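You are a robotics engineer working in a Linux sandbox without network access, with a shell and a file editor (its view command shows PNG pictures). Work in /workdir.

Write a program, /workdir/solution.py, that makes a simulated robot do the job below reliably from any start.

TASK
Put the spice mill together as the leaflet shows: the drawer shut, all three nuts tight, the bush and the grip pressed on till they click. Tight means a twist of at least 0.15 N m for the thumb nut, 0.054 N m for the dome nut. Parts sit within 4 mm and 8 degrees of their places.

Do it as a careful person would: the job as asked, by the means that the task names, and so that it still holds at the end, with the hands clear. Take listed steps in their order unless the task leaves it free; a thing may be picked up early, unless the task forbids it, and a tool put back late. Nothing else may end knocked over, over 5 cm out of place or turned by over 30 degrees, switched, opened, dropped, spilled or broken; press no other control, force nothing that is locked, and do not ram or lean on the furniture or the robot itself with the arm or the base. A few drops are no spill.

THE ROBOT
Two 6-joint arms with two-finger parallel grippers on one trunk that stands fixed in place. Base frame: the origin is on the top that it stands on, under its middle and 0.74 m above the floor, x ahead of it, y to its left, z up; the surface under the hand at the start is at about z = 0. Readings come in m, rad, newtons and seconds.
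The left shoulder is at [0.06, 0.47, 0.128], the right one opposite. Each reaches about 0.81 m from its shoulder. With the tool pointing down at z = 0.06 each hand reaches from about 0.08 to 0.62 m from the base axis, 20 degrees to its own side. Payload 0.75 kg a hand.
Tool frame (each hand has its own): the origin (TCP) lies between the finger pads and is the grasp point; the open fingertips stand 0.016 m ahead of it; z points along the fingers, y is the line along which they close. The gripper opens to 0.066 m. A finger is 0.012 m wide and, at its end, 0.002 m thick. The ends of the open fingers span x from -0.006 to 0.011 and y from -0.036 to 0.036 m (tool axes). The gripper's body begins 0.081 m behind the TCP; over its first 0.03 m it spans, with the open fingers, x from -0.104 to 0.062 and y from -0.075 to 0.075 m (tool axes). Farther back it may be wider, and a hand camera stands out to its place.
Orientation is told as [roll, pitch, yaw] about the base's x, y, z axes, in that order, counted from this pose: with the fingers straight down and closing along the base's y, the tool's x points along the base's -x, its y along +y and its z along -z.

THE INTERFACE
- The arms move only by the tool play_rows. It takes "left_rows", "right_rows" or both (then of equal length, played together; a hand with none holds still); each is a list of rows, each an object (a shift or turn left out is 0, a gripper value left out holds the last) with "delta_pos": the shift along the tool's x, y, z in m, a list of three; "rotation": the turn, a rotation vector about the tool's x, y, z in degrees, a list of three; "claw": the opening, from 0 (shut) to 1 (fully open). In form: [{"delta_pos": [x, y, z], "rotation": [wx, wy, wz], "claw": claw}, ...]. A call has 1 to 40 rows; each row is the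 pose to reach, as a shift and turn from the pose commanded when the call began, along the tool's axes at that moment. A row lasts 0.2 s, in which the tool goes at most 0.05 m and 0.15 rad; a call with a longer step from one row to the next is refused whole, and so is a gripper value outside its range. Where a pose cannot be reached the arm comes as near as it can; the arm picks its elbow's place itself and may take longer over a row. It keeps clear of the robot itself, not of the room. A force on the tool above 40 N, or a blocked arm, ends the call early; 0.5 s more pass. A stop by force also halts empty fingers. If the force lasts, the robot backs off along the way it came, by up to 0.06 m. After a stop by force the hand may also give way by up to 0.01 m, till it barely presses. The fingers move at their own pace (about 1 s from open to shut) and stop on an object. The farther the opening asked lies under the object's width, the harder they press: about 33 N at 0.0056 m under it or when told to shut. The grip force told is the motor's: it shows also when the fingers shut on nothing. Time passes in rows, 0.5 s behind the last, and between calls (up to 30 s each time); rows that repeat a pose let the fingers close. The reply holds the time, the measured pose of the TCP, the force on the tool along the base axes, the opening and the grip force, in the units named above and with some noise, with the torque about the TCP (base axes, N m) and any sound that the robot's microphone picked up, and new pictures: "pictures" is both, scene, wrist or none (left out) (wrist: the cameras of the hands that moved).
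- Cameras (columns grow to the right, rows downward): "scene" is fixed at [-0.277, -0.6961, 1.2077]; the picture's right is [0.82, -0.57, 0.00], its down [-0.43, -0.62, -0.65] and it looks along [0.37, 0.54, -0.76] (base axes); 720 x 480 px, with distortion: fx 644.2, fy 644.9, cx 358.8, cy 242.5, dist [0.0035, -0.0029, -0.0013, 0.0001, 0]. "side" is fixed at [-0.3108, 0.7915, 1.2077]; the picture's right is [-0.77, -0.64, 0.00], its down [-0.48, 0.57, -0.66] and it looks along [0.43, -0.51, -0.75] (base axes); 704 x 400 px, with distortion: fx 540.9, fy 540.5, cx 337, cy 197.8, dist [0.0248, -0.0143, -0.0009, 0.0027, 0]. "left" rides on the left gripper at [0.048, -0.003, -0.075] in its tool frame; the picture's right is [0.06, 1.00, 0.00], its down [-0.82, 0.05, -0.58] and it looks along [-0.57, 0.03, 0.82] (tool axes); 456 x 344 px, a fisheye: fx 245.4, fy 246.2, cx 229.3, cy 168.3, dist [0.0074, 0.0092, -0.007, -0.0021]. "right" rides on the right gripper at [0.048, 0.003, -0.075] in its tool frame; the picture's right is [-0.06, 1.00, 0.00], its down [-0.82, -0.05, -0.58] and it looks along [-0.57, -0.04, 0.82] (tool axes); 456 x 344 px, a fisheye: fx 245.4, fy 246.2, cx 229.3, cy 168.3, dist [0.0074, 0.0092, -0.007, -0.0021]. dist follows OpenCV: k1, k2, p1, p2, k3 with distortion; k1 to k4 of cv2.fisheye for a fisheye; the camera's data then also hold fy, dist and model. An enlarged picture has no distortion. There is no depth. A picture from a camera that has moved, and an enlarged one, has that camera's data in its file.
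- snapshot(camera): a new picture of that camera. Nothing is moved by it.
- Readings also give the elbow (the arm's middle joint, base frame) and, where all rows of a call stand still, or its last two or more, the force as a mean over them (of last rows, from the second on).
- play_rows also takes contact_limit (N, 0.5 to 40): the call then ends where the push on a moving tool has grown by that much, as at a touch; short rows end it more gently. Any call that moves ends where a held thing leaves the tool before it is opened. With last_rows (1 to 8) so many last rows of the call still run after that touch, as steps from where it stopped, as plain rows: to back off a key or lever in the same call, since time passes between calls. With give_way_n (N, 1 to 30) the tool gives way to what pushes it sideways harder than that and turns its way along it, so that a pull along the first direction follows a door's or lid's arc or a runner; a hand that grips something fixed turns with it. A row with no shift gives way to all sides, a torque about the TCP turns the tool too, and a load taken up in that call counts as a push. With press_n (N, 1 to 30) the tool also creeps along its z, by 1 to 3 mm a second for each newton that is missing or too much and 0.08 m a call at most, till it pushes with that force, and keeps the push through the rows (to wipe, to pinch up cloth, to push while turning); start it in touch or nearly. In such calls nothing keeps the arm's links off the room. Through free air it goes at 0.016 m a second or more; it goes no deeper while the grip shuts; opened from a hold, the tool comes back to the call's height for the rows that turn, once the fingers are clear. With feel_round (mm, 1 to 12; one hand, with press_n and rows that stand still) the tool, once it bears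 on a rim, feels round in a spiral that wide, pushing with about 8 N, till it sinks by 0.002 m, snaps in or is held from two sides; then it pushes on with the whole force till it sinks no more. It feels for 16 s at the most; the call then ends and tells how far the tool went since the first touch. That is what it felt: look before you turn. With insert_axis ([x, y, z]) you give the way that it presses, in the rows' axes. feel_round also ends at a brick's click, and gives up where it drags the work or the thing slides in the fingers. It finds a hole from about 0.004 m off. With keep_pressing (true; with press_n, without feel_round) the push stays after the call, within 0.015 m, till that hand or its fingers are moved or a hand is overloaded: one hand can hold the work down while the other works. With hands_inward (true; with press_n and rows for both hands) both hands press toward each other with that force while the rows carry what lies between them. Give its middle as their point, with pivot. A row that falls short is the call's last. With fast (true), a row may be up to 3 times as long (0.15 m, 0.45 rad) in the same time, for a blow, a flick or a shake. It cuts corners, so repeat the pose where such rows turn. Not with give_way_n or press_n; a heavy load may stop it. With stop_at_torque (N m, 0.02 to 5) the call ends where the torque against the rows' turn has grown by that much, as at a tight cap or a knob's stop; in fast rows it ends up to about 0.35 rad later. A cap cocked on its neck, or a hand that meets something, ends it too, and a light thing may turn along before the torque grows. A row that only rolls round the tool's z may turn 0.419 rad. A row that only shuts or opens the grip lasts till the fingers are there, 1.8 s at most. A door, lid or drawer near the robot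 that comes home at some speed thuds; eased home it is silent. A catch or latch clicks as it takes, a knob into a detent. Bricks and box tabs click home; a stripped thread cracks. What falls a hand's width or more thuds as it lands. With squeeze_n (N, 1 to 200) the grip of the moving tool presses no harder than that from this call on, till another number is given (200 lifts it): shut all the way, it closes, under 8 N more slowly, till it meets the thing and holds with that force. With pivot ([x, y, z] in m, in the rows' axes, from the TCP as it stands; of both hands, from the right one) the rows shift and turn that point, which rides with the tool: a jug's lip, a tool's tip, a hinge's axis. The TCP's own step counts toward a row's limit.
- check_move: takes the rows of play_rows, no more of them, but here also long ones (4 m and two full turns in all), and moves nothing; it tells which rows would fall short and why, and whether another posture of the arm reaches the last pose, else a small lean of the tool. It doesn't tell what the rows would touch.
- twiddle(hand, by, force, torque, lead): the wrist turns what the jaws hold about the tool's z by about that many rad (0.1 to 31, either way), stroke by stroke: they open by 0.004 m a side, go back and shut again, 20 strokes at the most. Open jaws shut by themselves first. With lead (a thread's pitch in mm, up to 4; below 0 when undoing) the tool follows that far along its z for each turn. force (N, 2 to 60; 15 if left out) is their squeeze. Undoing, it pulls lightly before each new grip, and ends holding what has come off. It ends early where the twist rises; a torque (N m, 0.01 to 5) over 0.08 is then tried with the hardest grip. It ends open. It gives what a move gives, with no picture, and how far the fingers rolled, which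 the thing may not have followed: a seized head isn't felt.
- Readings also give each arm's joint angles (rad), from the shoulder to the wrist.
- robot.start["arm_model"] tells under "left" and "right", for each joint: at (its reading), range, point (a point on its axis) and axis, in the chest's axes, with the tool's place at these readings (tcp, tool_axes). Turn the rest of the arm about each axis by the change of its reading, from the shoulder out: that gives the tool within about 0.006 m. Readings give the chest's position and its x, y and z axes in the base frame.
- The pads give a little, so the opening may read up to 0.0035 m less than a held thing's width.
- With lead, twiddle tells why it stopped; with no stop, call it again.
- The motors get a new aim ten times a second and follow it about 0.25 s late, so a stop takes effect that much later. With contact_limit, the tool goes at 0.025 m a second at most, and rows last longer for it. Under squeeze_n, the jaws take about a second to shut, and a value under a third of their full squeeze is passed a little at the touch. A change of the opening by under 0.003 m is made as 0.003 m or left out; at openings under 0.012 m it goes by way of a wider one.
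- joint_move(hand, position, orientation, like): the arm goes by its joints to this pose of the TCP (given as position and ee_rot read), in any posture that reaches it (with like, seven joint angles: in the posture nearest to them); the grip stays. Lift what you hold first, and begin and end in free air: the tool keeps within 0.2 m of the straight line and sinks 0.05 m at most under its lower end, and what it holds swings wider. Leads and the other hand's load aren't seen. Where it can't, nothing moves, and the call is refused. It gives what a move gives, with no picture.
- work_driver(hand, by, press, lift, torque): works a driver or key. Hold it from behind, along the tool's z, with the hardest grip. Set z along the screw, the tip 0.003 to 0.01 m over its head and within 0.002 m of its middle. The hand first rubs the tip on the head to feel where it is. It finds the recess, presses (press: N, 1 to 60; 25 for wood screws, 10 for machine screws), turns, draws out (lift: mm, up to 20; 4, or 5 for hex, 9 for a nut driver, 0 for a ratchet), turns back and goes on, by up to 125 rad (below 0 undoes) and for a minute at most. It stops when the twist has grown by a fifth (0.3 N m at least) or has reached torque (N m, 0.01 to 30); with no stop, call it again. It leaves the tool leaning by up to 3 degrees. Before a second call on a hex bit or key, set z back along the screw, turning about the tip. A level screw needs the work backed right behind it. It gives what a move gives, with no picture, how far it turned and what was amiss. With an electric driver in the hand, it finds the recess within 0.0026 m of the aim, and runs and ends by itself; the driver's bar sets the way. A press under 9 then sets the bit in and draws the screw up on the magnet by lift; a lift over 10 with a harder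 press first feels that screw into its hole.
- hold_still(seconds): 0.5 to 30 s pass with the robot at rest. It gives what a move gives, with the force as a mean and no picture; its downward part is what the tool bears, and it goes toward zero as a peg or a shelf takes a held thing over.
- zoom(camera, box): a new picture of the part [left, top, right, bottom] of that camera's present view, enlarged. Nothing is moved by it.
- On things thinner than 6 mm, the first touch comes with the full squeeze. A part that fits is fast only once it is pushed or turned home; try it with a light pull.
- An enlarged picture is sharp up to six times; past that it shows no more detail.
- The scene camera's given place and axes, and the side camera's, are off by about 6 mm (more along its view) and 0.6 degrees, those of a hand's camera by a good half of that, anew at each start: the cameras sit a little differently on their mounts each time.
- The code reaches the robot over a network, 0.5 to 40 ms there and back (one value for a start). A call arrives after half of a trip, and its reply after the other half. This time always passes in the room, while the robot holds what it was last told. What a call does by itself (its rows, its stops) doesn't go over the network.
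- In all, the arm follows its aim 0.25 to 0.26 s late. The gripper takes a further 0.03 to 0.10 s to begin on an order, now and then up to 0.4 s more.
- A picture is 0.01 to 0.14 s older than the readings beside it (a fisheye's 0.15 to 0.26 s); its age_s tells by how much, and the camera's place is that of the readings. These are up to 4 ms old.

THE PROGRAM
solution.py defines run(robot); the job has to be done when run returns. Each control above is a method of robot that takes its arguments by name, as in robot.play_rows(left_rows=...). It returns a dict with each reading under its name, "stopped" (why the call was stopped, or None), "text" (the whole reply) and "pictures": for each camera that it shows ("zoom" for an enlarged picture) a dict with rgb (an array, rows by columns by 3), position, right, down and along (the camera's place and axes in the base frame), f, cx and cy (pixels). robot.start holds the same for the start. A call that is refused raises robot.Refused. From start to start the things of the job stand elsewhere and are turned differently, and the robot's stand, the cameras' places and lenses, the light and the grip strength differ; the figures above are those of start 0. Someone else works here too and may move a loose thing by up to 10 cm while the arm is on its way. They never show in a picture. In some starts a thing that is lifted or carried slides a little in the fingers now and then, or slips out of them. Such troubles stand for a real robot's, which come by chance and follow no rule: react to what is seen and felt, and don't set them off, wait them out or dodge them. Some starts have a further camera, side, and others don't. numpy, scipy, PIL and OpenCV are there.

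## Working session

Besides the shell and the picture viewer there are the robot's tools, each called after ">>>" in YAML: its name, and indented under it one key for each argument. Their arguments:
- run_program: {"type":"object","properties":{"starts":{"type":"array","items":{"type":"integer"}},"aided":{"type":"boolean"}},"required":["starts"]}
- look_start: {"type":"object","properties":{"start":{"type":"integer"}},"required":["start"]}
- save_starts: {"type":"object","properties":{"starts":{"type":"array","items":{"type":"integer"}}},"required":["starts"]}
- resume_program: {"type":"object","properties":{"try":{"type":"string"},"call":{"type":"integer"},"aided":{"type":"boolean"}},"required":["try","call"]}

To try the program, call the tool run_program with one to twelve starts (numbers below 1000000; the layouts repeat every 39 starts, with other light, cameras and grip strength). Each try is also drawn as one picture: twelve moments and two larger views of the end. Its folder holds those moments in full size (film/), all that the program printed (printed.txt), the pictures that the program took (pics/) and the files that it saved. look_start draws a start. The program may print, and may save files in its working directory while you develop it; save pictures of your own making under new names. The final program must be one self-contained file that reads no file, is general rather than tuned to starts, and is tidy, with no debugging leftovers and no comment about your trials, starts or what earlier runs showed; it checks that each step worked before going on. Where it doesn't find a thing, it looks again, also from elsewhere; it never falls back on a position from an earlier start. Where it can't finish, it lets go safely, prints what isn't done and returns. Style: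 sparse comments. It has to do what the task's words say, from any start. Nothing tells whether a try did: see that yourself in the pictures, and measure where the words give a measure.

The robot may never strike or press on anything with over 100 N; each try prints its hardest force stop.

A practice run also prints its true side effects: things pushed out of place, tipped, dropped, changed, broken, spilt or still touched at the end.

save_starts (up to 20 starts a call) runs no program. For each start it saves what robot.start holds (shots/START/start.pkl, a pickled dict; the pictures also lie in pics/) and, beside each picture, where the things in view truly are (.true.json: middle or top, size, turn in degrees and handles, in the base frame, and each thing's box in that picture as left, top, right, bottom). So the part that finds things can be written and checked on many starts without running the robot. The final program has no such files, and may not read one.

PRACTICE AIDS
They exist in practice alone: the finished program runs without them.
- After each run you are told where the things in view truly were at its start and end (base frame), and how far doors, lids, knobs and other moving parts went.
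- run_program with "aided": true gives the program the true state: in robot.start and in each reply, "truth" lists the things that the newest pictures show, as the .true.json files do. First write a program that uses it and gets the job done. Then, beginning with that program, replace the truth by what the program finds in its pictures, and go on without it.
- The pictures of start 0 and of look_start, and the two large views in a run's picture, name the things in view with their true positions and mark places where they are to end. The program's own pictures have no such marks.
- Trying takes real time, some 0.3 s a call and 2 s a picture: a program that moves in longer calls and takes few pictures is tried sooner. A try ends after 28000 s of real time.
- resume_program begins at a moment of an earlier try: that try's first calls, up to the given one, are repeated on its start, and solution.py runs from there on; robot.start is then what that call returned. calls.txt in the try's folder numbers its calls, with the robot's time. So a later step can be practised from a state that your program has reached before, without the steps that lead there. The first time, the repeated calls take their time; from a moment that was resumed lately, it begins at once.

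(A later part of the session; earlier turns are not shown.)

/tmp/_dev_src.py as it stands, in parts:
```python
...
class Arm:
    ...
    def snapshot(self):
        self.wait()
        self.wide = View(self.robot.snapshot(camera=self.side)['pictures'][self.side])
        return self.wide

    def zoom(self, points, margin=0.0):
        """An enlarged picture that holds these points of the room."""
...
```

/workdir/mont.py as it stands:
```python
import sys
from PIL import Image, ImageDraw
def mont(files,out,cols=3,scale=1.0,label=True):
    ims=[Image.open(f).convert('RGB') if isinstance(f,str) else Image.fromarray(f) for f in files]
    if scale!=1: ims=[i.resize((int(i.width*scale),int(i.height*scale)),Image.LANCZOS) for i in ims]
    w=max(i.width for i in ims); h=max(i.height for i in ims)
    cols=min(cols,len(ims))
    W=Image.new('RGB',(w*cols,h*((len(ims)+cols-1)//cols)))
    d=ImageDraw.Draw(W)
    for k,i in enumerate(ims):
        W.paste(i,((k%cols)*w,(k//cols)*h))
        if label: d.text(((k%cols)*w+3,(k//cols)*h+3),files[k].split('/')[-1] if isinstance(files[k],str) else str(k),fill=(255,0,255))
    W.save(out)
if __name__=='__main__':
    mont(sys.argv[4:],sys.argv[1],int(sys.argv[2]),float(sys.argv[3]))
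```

View /workdir/v/m259.png

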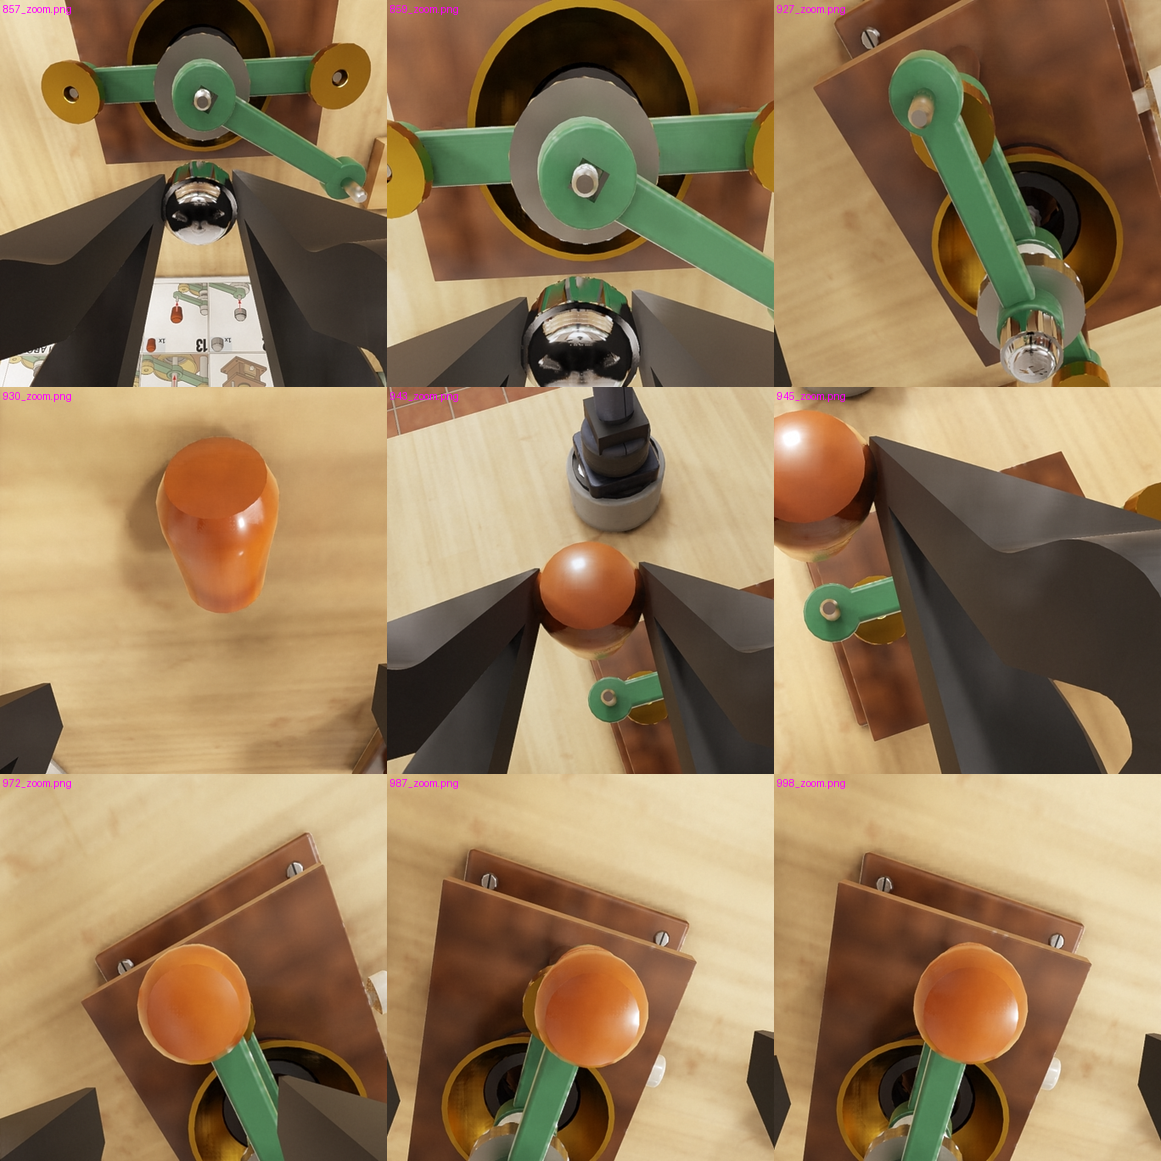

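View /workdir/v/m249.png

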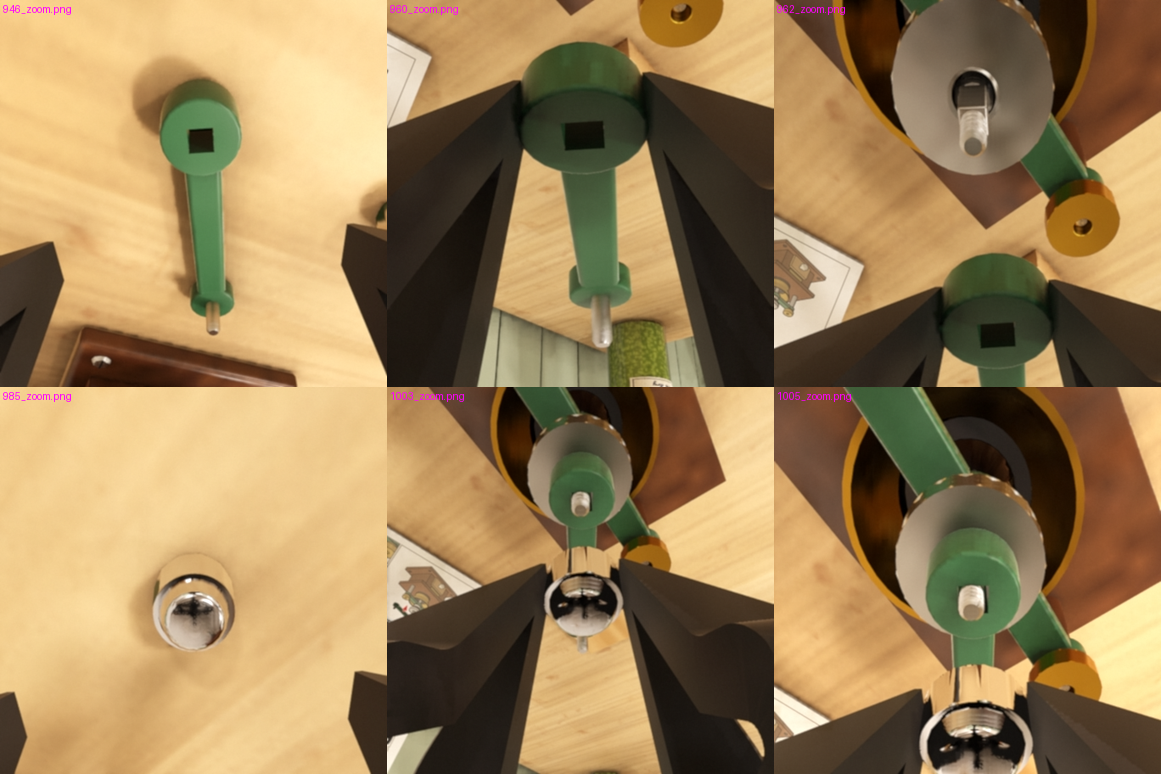

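```bash
cd /workdir && cat > solution.py <<'E'
def run(robot):
    print(robot.start['text'])
    robot.snapshot(camera='right')
    robot.zoom(camera='right', box=[150, 40, 310, 200])
    still = {'delta_pos': [0, 0, 0], 'rotation': [0, 0, 0]}
    for k in range(2):
        r = robot.play_rows(right_rows=[dict(still, claw=0.0295 / 0.066)] * 3)
        print('open', r['right_position'], r['right_opening'], r['right_contact_force'], r['stopped'])
        robot.hold_still(seconds=0.5)
        robot.zoom(camera='right', box=[150, 40, 310, 200])
        r = robot.play_rows(right_rows=[dict(still, claw=0)] * 3, squeeze_n=10)
        print('shut', r['right_position'], r['right_opening'], r['right_contact_force'], r['stopped'])
        robot.hold_still(seconds=0.5)
        robot.zoom(camera='right', box=[150, 40, 310, 200])
E
for d in runs/0[34]*_start*; do [ -f $d/trace.txt ] && grep -H -B2 -A3 -E "roll (True|False).* [0-7]\.[0-9]+$" $d/trace.txt | cut -c1-260; done | head -60; grep -h -B3 "fingers missed" runs/045_start151/trace.txt runs/045_start127/trace.txt | cut -c1-200
```

```text
runs/031_start42/trace.txt-669     heard: thud
runs/031_start42/trace.txt-673   settle True 4 [ 1.49 -0.97 -5.19] -> [ 0.43  0.11 -0.99  1.25  0.28 -0.16]
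runs/031_start42/trace.txt:674   roll True 2.48 M 0.07 F [ 1.5 -3.6 -0.4] tip [  1.48  61.73 146.73] 5.50
runs/031_start42/trace.txt-674 TROUBLE the thumb nut has come off
runs/031_start42/trace.txt-685   blob [ 59.98 197.13]
runs/031_start42/trace.txt-687   blob [124.37 -17.17]
runs/035_start45/trace.txt-811   settle True 1 [-0.34  0.69 -2.42] -> [-0.24  0.4  -1.73 -0.68 -0.11 -0.26]
runs/035_start45/trace.txt-812 STOP play_rows stopped in row 10 (right hand): the torque grew by the amount asked; the commanded pose is now the measured one
runs/035_start45/trace.txt:813   roll False -1.09 M -0.03 F [2.7 3.2 0.9] tip [ 11.27 -13.04 186.79] 0.00
runs/035_start45/trace.txt-823   settle True 9 [-23.87  19.68   0.11] -> [-0.09 -0.95 -0.94  0.01 -0.68 -1.46]
runs/035_start45/trace.txt-824   roll True 2.49 M 0.01 F [-2.3 -3.8 -3.9] tip [  1.48  -0.15 184.91] 20.60
runs/035_start45/trace.txt-828   settle True 3 [ 0.83 -0.49  5.71] -> [ 0.53 -0.88  1.42  0.64 -0.9  -0.32]
runs/037_start78/trace.txt-836   settle True 1 [-0.33  1.55 -3.76] -> [ 0.79 -0.28  0.1   0.47 -0.68 -0.16]
runs/037_start78/trace.txt-837 STOP play_rows stopped in row 24 (right hand): the held thing left the tool; the commanded pose is now the measured one
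runs/037_start78/trace.txt:838   roll False 1.73 M -0.03 F [-0.5 -0.7  0.7] tip [-12.79   5.5  193.42] 0.00
runs/037_start78/trace.txt-845   settle True 6 [ 10.59  -3.67 -11.15] -> [ 0.46  0.66  1.54  0.57 -0.71 -1.14]
runs/037_start78/trace.txt-846 STOP play_rows stopped in row 14 (right hand): the torque grew by the amount asked; the commanded pose is now the measured one
runs/037_start78/trace.txt-847   roll False -0.24 M 0.03 F [-2.4 -4.3 -6.4] tip [ -0.65  -0.27 192.72] 20.80
runs/038_start56/trace.txt-846   roll True 2.49 M 0.02 F [ 2.2 -6.7  3.6] tip [ -0.76 -61.66 139.87] 25.20
runs/038_start56/trace.txt-850   settle False 3 [-29.1 -17.    5.8] -> [-28.21 -14.62  -3.54  -0.92   0.74  -1.54]
runs/038_start56/trace.txt:851   roll True 2.49 M 0.00 F [ 1.7 -0.9  0.1] tip [ 25.62 -48.1  148.03] 0.00
runs/038_start56/trace.txt-855   roll True 2.49 M 0.00 F [ 0.6 -1.4 -1. ] tip [ -0.15 -62.12 144.72] 25.20
runs/038_start56/trace.txt-859   settle True 3 [-1.04 -0.46 -2.93] -> [ 0.3  -0.6   1.12 -0.11  0.08 -0.14]
runs/038_start56/trace.txt-860   roll True 2.50 M 0.04 F [-0.8  2.1 -0.4] tip [ -1.   -61.56 141.62] 25.20
runs/038_start68/trace.txt-983   tight after 6.18 stopped in row 11 (right hand): the torque grew by the amount asked; the commanded pose is now the measured one
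runs/038_start68/trace.txt-987 STOP play_rows stopped in row 10 (right hand): the held thing left the tool; the commanded pose is now the measured one
runs/038_start68/trace.txt:988   roll False -1.37 M -0.01 F [-2.9 -4.2 -2.6] tip [ -3.67  -1.34 206.29] 0.00
runs/038_start68/trace.txt:990   roll True 1.54 M 0.02 F [2.1 2.9 0.4] tip [ -3.37  -1.48 203.05] 0.00
runs/038_start68/trace.txt-995   TRUE dome nut [ -1.   0. 193.] 84.00 1 [0.184, 0.203] 
runs/038_start68/trace.txt-995 == 16 grip t 1385.60
runs/038_start68/trace.txt-998   pin 0.12 [ 2.07 -2.68 -0.55  0.61  2.67 -9.82] -99.81
runs/042_start128/trace.txt-919   settle True 7 [ 0.21  0.35 -5.61] -> [ 0.23  1.3  -0.13 -0.18 -0.68 -0.24]
runs/042_start128/trace.txt-920 STOP play_rows stopped in row 14 (right hand): the held thing left the tool; the commanded pose is now the measured one
runs/042_start128/trace.txt:921   roll False 2.50 M -0.01 F [-2.5 -4.2 -3.4] tip [  0.2   -3.42 208.29] 0.00
runs/042_start128/trace.txt-926   roll True 2.49 M -0.02 F [-3.7 -6.  -3.9] tip [  0.6   -0.16 184.95] 21.50
runs/042_start128/trace.txt-931   settle True 4 [-1.74 -1.72  8.07] -> [-0.53 -0.35  0.77  0.75 -0.66  0.21]
runs/042_start128/trace.txt-932   roll True 2.49 M -0.03 F [5.6 7.3 5.2] tip [  0.57   0.08 190.22] 20.70
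runs/042_start128/trace.txt-938   settle True 5 [ 1.04  1.02 -7.53] -> [ 0.65 -0.17  0.62  0.91 -0.82 -0.58]
runs/042_start128/trace.txt-939 STOP play_rows stopped in row 22 (right hand): the held thing left the tool; the commanded pose is now the measured one
runs/042_start128/trace.txt:940   roll False 1.49 M -0.02 F [ 1.5  2.6 -0.1] tip [ -9.1    4.94 197.34] 0.00
runs/042_start128/trace.txt-944   settle True 3 [  9.27  -2.29 -20.46] -> [ 0.22  0.36  1.06  0.45 -0.45 -0.27]
runs/042_start128/trace.txt-945 STOP play_rows stopped in row 5 (right hand): the torque grew by the amount asked; the commanded pose is now the measured one
runs/042_start128/trace.txt-946   roll False -2.25 M -0.01 F [-2.5 -4.7 -4. ] tip [ -0.29  -0.56 187.03] 21.50
490   sight hopper 0.29 0.48 [ 2.13 -2.9  -0.04] 0.02
492   settle True 0 [ 0.66  1.14 -1.39] -> [ 0.66  1.14 -1.39  0.09 -0.2  -0.13]
497   settle False 4 [ 0.94 -1.32 -7.83] -> [-2.46  1.94 -7.99  0.58  0.57 -0.23]
500 TROUBLE the fingers missed the hopper
--
513   sight hopper 0.29 0.45 [ 0.11  0.31 -0.09] 0.04
515   settle True 0 [ 0.56  0.58 -1.13] -> [ 0.56  0.58 -1.13  0.01 -0.1  -0.14]
523   settle True 7 [-1.47 -4.46 -8.06] -> [-0.14 -0.95  0.38 -0.11 -0.14  0.14]
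527 TROUBLE the fingers missed the hopper
--
540   sight hopper 0.31 0.47 [ 0.32  0.22 -0.08] 0.01
542   settle True 0 [ 0.73  0.18 -0.55] -> [ 0.73  0.18 -0.55  0.1  -0.02  0.16]
550   settle True 7 [-0.69 -3.36 -8.17] -> [ 0.72  0.69  0.04 -0.24 -0.03 -0.03]
554 TROUBLE the fingers missed the hopper
--
748   plan ring 1.2s left final 0.30 [-244.92 -189.16] [0. 0.] lean [25, 25]
751   sight ring 0.15 0.21 [-3.66 -0.22  0.03] 0.02
753   settle True 0 [-0.73 -0.01 -0.62] -> [-0.73 -0.01 -0.62  0.04  0.39  0.16]
758 TROUBLE the fingers missed the ring
```

>>> resume_program:
  try: "046_start249"
  call: 990

```text
start 249: the program ran to its end; ended at 1395 s after 14 calls; force stops 0; side effects: mill dome is still touched; picture: runs/047_start249/film.png
truly, at the start (base frame, m): mill drawer middle [0.107, 0.14, 0.021], turned 108.0 degrees; grinding spindle middle [0.303, 0.357, 0.01], turned -129.0 degrees; grinding ring middle [0.083, 0.246, 0.01], turned 120.0 degrees; brass hopper middle [0.492, 0.33, 0.018], turned 92.0 degrees; mill bridge middle [0.425, 0.46, 0.006], turned 109.0 degrees; spacer middle [0.446, -0.159, 0.006], turned 38.0 degrees; notched collar middle [0.311, -0.335, 0.005], turned 41.0 degrees; mill crank middle [0.368, -0.169, 0.012], turned 118.0 degrees; thumb nut middle [0.463, 0.034, 0.007], turned 158.0 degrees; thumb nut middle [0.32, -0.414, 0.007], turned 116.0 degrees; nylon bush middle [0.152, -0.235, 0.009], turned 155.0 degrees; dome nut middle [0.3, -0.203, 0.01], turned -41.0 degrees; crank grip middle [0.162, -0.15, 0.013], turned -34.0 degrees; spindle block middle [0.445, 0.2, 0.011], turned -90.0 degrees; leaflet middle [0.666, -0.093, 0.133], turned -77.0 degrees
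truly, at the end (base frame, m): mill drawer middle [0.313, -0.001, 0.033], turned -90.0 degrees; grinding spindle middle [0.335, 0.0, 0.125], turned -91.0 degrees; grinding ring middle [0.336, 0.0, 0.097], turned -149.0 degrees; brass hopper middle [0.337, -0.001, 0.112], turned -67.0 degrees; mill bridge middle [0.335, 0.001, 0.137], turned 90.0 degrees; spacer middle [0.335, 0.0, 0.157], turned 56.0 degrees; notched collar middle [0.335, 0.0, 0.167], turned -25.0 degrees; mill crank middle [0.375, 0.0, 0.18], turned -1.0 degrees; thumb nut middle [0.335, 0.062, 0.147], turned -87.0 degrees; thumb nut middle [0.335, -0.062, 0.147], turned -85.0 degrees; nylon bush middle [0.335, 0.001, 0.143], turned 59.0 degrees; dome nut middle [0.335, 0.0, 0.197], turned 160.0 degrees; crank grip middle [0.162, -0.15, 0.013], turned -34.0 degrees; spindle block middle [0.445, 0.2, 0.011], turned -90.0 degrees; leaflet middle [0.666, -0.093, 0.133], turned -77.0 degrees
t: 1382.0
left_position: [0.2531, -0.0214, 0.1793]
left_ee_rot: [0.187, -1.405, 0.091]
left_contact_force: [0.1, -0.7, 0.1]
left_torque: [0.0, 0.01, 0.01]
left_opening: 0.0
left_gripper_force: 21.2
left_joint angles: [1.564, 0.803, 0.0, 1.044, -1.333, 1.785, 1.862]
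left_elbow: [0.0621, 0.213, 0.293]
right_position: [0.3227, 0.0047, 0.2208]
right_ee_rot: [0.051, 0.103, -1.119]
right_contact_force: [0.0, -1.5, -0.2]
right_torque: [-0.04, -0.01, 0.0]
right_opening: 0.0101
right_gripper_force: 0.1
right_joint angles: [1.044, 0.71, 0.0, 0.513, 0.059, 1.819, 2.182]
right_elbow: [0.1809, -0.2621, 0.3169]
right joints allow a turn about the tool's z of: [0.873, -5.236]
chest position: [-0.0001, 0.0, 0.128]
chest axes: [[1.0, 0.0, 0.0], [0.0, 1.0, 0.0], [0.0, 0.0, 1.0]]
stopped in row 14 (right hand): the torque grew by the amount asked; the commanded pose is now the measured one
open [0.3251, 0.0039, 0.2231] 0.0293 [-1.8, -2.6, -1.2] None
shut [0.3238, 0.0044, 0.2237] 0.0 [0.5, 0.5, 1.8] None
open [0.3243, 0.0045, 0.2232] 0.0301 [0.7, 0.0, 1.2] None
shut [0.325, 0.0046, 0.2224] 0.0 [-2.3, -2.9, -1.3] None
```

```bash
cd /workdir && cp old/solution_final_a.py solution.py && for d in runs/03[1-9]_start* runs/04[0-5]_start*; do [ -f $d/trace.txt ] && awk -v d=${d#runs/} '/TROUBLE.*(slipped|slid in|does not show)/ {print d": "p2" || "p1" || "$0} !/STOP|heard/ {p2=p1; p1=substr($0,1,60)}' $d/trace.txt | tr -s ' ' | cut -c1-230; done
```

```text
031_start42: 274 settle True 0 [-0.13 0.99 -1.28] -> [-0.13 0.99 -1.2 || 278 settle True 3 [-0.35 -0.45 -2.81] -> [ 0.55 0.31 -0.6 || 282 TROUBLE the spindle slipped out of the fingers
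031_start51: 1033 settle True 1 [1.89 0.32 0.67] -> [ 0.46 0.04 0.31 || 1036 settle True 2 [-0.57 -0.31 -3.51] -> [-0.4 -0.34 -0. || 1040 TROUBLE the grip slipped out of the fingers
031_start59: 335 settle True 0 [-0.1 -0.92 -0.1 ] -> [-0.1 -0.92 -0.1 || 339 settle True 3 [ 1.03 0.2 -3.09] -> [ 0.45 0.51 0.5 || 342 TROUBLE the spindle slipped out of the fingers
031_start66: 499 settle True 0 [ 1.14 0.03 -0.08] -> [ 1.14 0.03 -0.0 || 504 settle True 4 [ 1.24 1.03 -2.35] -> [ 0.11 0.25 0.1 || 507 TROUBLE the hopper slipped out of the fingers
035_start42: 285 settle True 3 [-1.29 0.35 -1.65] -> [-0.37 0.25 0.8 || 290 settle True 4 [-1.03 -0.62 -3.72] -> [ 0.26 -0.26 0.3 || 293 TROUBLE the spindle slipped out of the fingers
035_start49: 539 settle True 1 [1.61 0.49 1.24] -> [ 0.47 0.44 1.2 || 541 settle True 1 [-0.21 -0.35 -1.85] -> [ 0.43 -0.57 0.0 || 545 TROUBLE the bridge slipped out of the fingers
035_start66: 283 settle True 0 [ 1.35 -0.32 -0.3 ] -> [ 1.35 -0.32 -0.3 || 286 settle True 2 [ 0.43 0.91 -3.15] -> [-0.31 -0.52 0.0 || 289 TROUBLE the spindle slipped out of the fingers
035_start66: 459 settle True 2 [2.66 1.05 0.25] -> [ 0.67 1.32 1.35 || 462 settle True 2 [ 0.12 -1.99 -3. ] -> [-0.1 -0.07 0.1 || 465 TROUBLE the bridge slipped out of the fingers
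035_start66: 519 settle True 0 [ 1.33 0.04 -0.77] -> [ 1.33 0.04 -0.7 || 521 settle True 1 [ 0.45 -0.22 -1.93] -> [-0.42 0.41 -0.4 || 525 TROUBLE the thumb nut slipped out of the fingers
035_start66: 778 settle True 0 [ 0.81 -0.03 -0.5 ] -> [ 0.81 -0.03 -0.5 || 782 settle True 3 [-0.12 0.47 -2.58] -> [ 0.26 -0.76 -0.1 || 786 TROUBLE the crank slipped out of the fingers
035_start66: 839 settle True 0 [ 0.11 1.42 -0.09] -> [ 0.11 1.42 -0.0 || 842 settle True 2 [ 0.34 -0.18 -3.35] -> [ 0.44 -0.64 -0.0 || 845 TROUBLE the crank slipped out of the fingers
035_start77: 209 settle True 1 [1.45 0.95 0.23] -> [-0.04 -0.36 0.44 - || 214 settle True 4 [-0.02 0.84 -2.57] -> [-0.26 -0.59 -0.0 || 217 TROUBLE the drawer slipped out of the fingers
035_start77: 835 settle True 3 [ 0.93 1.47 -0.24] -> [ 0.1 1.13 0.1 || 839 settle True 3 [ 0.11 -0.25 -2.02] -> [-0.45 0.5 -0.5 || 843 TROUBLE the collar slipped out of the fingers
035_start77: 861 settle True 1 [-0.04 -0.42 -3.19] -> [ 0.15 -0.41 -1.1 || 862 settle True 0 [-0.19 0.19 -0.59] -> [-0.19 0.19 -0.5 || 866 TROUBLE the collar slipped out of the fingers
037_start102: 559 settle True 1 [-0.14 2.01 1.3 ] -> [-0.62 1.29 0.4 || 562 settle True 2 [-1.18 -0.34 -2.48] -> [ 0.03 0.28 -0.0 || 566 TROUBLE the thumb nut slipped out of the fingers
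037_start103: 256 hold?? 0.13 0.19 [-4.81 -0. -0.88 0.06 12.12 -0.09] || 256 hold 0.19 open 17.80 [ 0.34 0.04 -5.02 -0.04 12.12 0 || 256 TROUBLE the drawer has slid in the fingers
037_start103: 276 settle True 0 [ 0.26 0.55 -0.62] -> [ 0.26 0.55 -0.6 || 283 settle True 6 [ 1.24 0.61 -3.17] -> [ 0.58 -0.2 0.2 || 286 TROUBLE the drawer slipped out of the fingers
037_start103: 930 hold? 0.26 0.31 [ 1.24 -0.06 -1.41 -0.23 -9.8 -0.02] || 930 hold 0.31 open 20.40 [ 0.34 0.14 2.09 0.04 -10. || 930 TROUBLE the dome nut has slid in the fingers
037_start115: 474 settle True 4 [ 0.68 1.52 -0.02] -> [-0.98 0.16 -1.2 || 477 settle True 2 [-2.42 3. -4.99] -> [-0.17 -0.36 0.2 || 480 TROUBLE the thumb nut slipped out of the fingers
037_start115: 824 settle True 0 [ 1.06 0.94 -0.8 ] -> [ 1.06 0.94 -0.8 || 829 settle True 4 [ 0.16 0.36 -2.6 ] -> [-0.21 -0.83 -0.2 || 832 TROUBLE the dome nut slipped out of the fingers
037_start85: 193 settle True 2 [ 1.82 2.54 -0.16] -> [-0.35 0.48 -0.6 || 196 settle True 2 [-1.23 -2.18 -3.79] -> [-0.51 -0.35 0.2 || 199 TROUBLE the thumb nut slipped out of the fingers
037_start87: 442 settle True 0 [ 1.41 -0.23 -0.26] -> [ 1.41 -0.23 -0.2 || 443 settle True 0 [-0.48 0.12 -0.3 ] -> [-0.48 0.12 -0.3 || 447 TROUBLE the hopper slipped out of the fingers
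037_start87: 765 settle True 0 [ 1.22 0.25 -1.15] -> [ 1.22 0.25 -1.1 || 767 settle True 1 [ 0.18 -0.81 -1.88] -> [-0.01 -0.72 0.1 || 771 TROUBLE the spacer slipped out of the fingers
037_start87: 792 settle True 0 [ 0.13 1.01 -1.04] -> [ 0.13 1.01 -1.0 || 797 settle True 4 [ 1.58 -0.74 -1.83] -> [-0.5 -0.22 -0.3 || 801 TROUBLE the spacer slipped out of the fingers
037_start87: 919 settle True 0 [0.33 0.82 0.33] -> [0.33 0.82 0.33 0.17 || 929 settle True 9 [ 0.23 1.06 -2.76] -> [ 0.17 -0.12 1.1 || 933 TROUBLE the crank slipped out of the fingers
037_start88: 897 settle True 2 [1.4 1.2 2.04] -> [ 1.29 0.86 -0.08 || 900 settle True 2 [-1.44 -1.66 -4.56] -> [-0.46 -0.08 0.5 || 903 TROUBLE the dome nut slipped out of the fingers
038_start111: 748 settle True 0 [-0.27 -0.35 -0.41] -> [-0.27 -0.35 -0.4 || 750 settle True 1 [-0.02 -0.6 -3.05] -> [-0.17 -0.45 -0.3 || 753 TROUBLE the dome nut slipped out of the fingers
038_start111: 770 settle True 1 [ 1.75 0.15 -0.41] -> [ 0.34 0.57 -1.1 || 777 settle True 6 [-0.22 0.24 -1.07] -> [ 0.04 -0.44 0.3 || 780 TROUBLE the dome nut slipped out of the fingers
038_start116: 590 hold? 0.53 0.53 [ 0. 0.01 0. -0.01 0.05 0. ] || 590 hold 0.53 open 25.20 [-0.06 0.26 -0.01 -0.18 0.3 0 || 590 TROUBLE the thumb nut has slid in the fingers
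038_start116: 866 settle True 1 [ 0.5 -2.19 -2.74] -> [ 1.51 0.44 0.1 || 869 settle True 2 [ 0.22 -0.76 -3.94] -> [ 0.44 -0.03 -0.6 || 873 TROUBLE the dome nut slipped out of the fingers
038_start56: 510 settle True 2 [ 0.14 -0.61 2.89] -> [ 0.48 0.6 -1.3 || 516 settle True 5 [-0.32 1.1 -6.41] -> [-0.22 0.49 -0.4 || 519 TROUBLE the thumb nut slipped out of the fingers
038_start70: 768 settle True 0 [ 0.28 0.39 -0.64] -> [ 0.28 0.39 -0.6 || 775 settle True 6 [-0.89 1.1 -2.67] -> [ 0.52 -0.65 -0.2 || 779 TROUBLE the dome nut slipped out of the fingers
042_start120: 429 settle True 2 [ 1.22 -0.83 0.71] -> [ 0.66 0.31 1.2 || 436 settle True 6 [-2.74 -0.64 -3.6 ] -> [-0.24 0.04 0.6 || 439 TROUBLE the bridge slipped out of the fingers
042_start122: 242 settle True 2 [0.48 2.02 0.37] -> [ 0.49 -0.22 0.58 || 246 settle True 3 [-0.93 0.01 -4.78] -> [-0.76 0.05 -0.4 || 249 TROUBLE the drawer slipped out of the fingers
042_start122: 934 settle True 1 [ 0.07 1.6 -6.13] -> [ 0.09 -0.03 -0.7 || 941 settle True 6 [-0.01 -0.58 -1.62] -> [ 0.12 -0.24 0.6 || 944 TROUBLE the crank slipped out of the fingers
042_start123: 737 settle True 3 [1.53 1.62 2.03] -> [ 1.03 -0.43 -0.85 - || 744 settle True 6 [-4.72 1.09 -4.79] -> [-0.06 -0.96 0.0 || 747 TROUBLE the spindle slipped out of the fingers
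042_start123: 1667 settle True 0 [ 0.17 -0.85 -1.14] -> [ 0.17 -0.85 -1. || 1674 settle True 6 [ 0.73 -0.5 -1.39] -> [-0.97 0.03 -0. || 1678 TROUBLE the thumb nut slipped out of the fingers
042_start123: 1974 settle True 1 [ 0.66 -1.34 -2.44] -> [ 0.68 -1.29 1. || 1979 settle True 4 [ 0.52 -0.25 -1.19] -> [-0.42 0.19 -0. || 1982 TROUBLE the thumb nut slipped out of the fingers
042_start139: 325 settle True 0 [-0.37 -0.3 -1.5 ] -> [-0.37 -0.3 -1.5 || 330 settle True 4 [ 0.05 -3.55 6.43] -> [-0.48 0.22 -0.1 || 334 TROUBLE the hopper slipped out of the fingers
042_start139: 677 settle True 1 [ 0.67 1.38 -0.02] -> [ 0.66 0.88 0.2 || 680 settle True 2 [ 0.13 0.15 -0.96] -> [-0.18 -0.21 0.4 || 684 TROUBLE the collar slipped out of the fingers
045_start117: 447 settle True 2 [ 0.55 -1.56 -1.5 ] -> [ 0.24 -0.84 2.3 || 453 settle True 5 [-0.41 1.98 -3.53] -> [-0.22 -0.13 -0.6 || 456 TROUBLE the thumb nut slipped out of the fingers
045_start151: 249 settle True 0 [-0.23 -0.12 0.65] -> [-0.23 -0.12 0.6 || 255 settle True 5 [ 0.56 -0.13 -2.86] -> [ 0.62 -0.07 0.0 || 258 TROUBLE the drawer slipped out of the fingers
045_start151: 967 settle True 0 [0.87 0.11 1.66] -> [ 0.87 0.11 1.66 || 971 settle True 3 [ 1.08 -0.55 -2.79] -> [-0.26 -0.14 -0.4 || 975 TROUBLE the crank slipped out of the fingers
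045_start151: 1032 settle True 0 [0.11 1.35 0.03] -> [ 0.11 1.35 0.03 || 1043 settle True 10 [-0.19 1.42 -2.75] -> [-0.01 0.44 0 || 1046 TROUBLE the dome nut slipped out of the fingers
```

```bash
cd /workdir && cat mk.sh; cat dev.py | head -150; cat ck.py
```

```text
#!/bin/bash
# mk.sh [last step] [run dir] [step to resume]
cd /workdir
if [ -n "$2" ]; then R="('/workdir/runs/$2/ck_$3.pkl', '${4:-$3}')"; python3 -c "import pickle;print('call',pickle.load(open('/workdir/runs/$2/ck_$3.pkl','rb'))[0])"; else R=None; fi
printf "\nRESUME = $R\nLAST = '$1'\nAFTER = '''$AFTER'''\n" > /tmp/cfg.py
./build.sh src/geo.py src/vis.py src/arm.py src/room.py src/parts.py src/scene.py src/find.py src/job.py src/steps.py exp/log.py exp/mills.py exp/truth.py /tmp/cfg.py exp/dev.py
import sys,os,pickle,glob,json,time
def load(*files):
    g={'__name__':'sol'}
    src=''.join(open('/workdir/'+f).read() for f in files)
    open('/tmp/_dev_src.py','w').write(src)
    exec(compile(src,'/tmp/_dev_src.py','exec'),g)
    return g
"""from ck import * ; job = get('018_start2','left_nut')"""
from dev import *
import types, io
g=load('src/geo.py','src/vis.py','src/arm.py','src/room.py','src/parts.py','src/scene.py','src/find.py','src/job.py','src/steps.py')
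globals().update({k:v for k,v in g.items() if k!='__name__'})
m=types.ModuleType('sol'); m.__dict__.update(g); sys.modules['sol']=m
np.set_printoptions(linewidth=200,suppress=True,precision=2)
class Up(pickle.Unpickler):
    def persistent_load(self,i): return [None,*KINDS,*FRAME_BLOCKS,*FIXTURES][i]
def get(run,name):
    n,blob=pickle.load(open('/workdir/runs/%s/ck_%s.pkl'%(run,name),'rb'))
    return Up(io.BytesIO(blob)).load()
```

```bash
cd /workdir && P=runs/047_start249/pics; ls $P | grep png | sort -n | tail -6 | tr '\n' ' '; python3 mont.py v/m249b.png 3 0.85 $(ls $P | grep png | sort -n | tail -6 | sed "s#^#$P/#")
```

```text
1054_right.png 1055_zoom.png 1058_zoom.png 1061_zoom.png 1064_zoom.png 1068_zoom.png 
```

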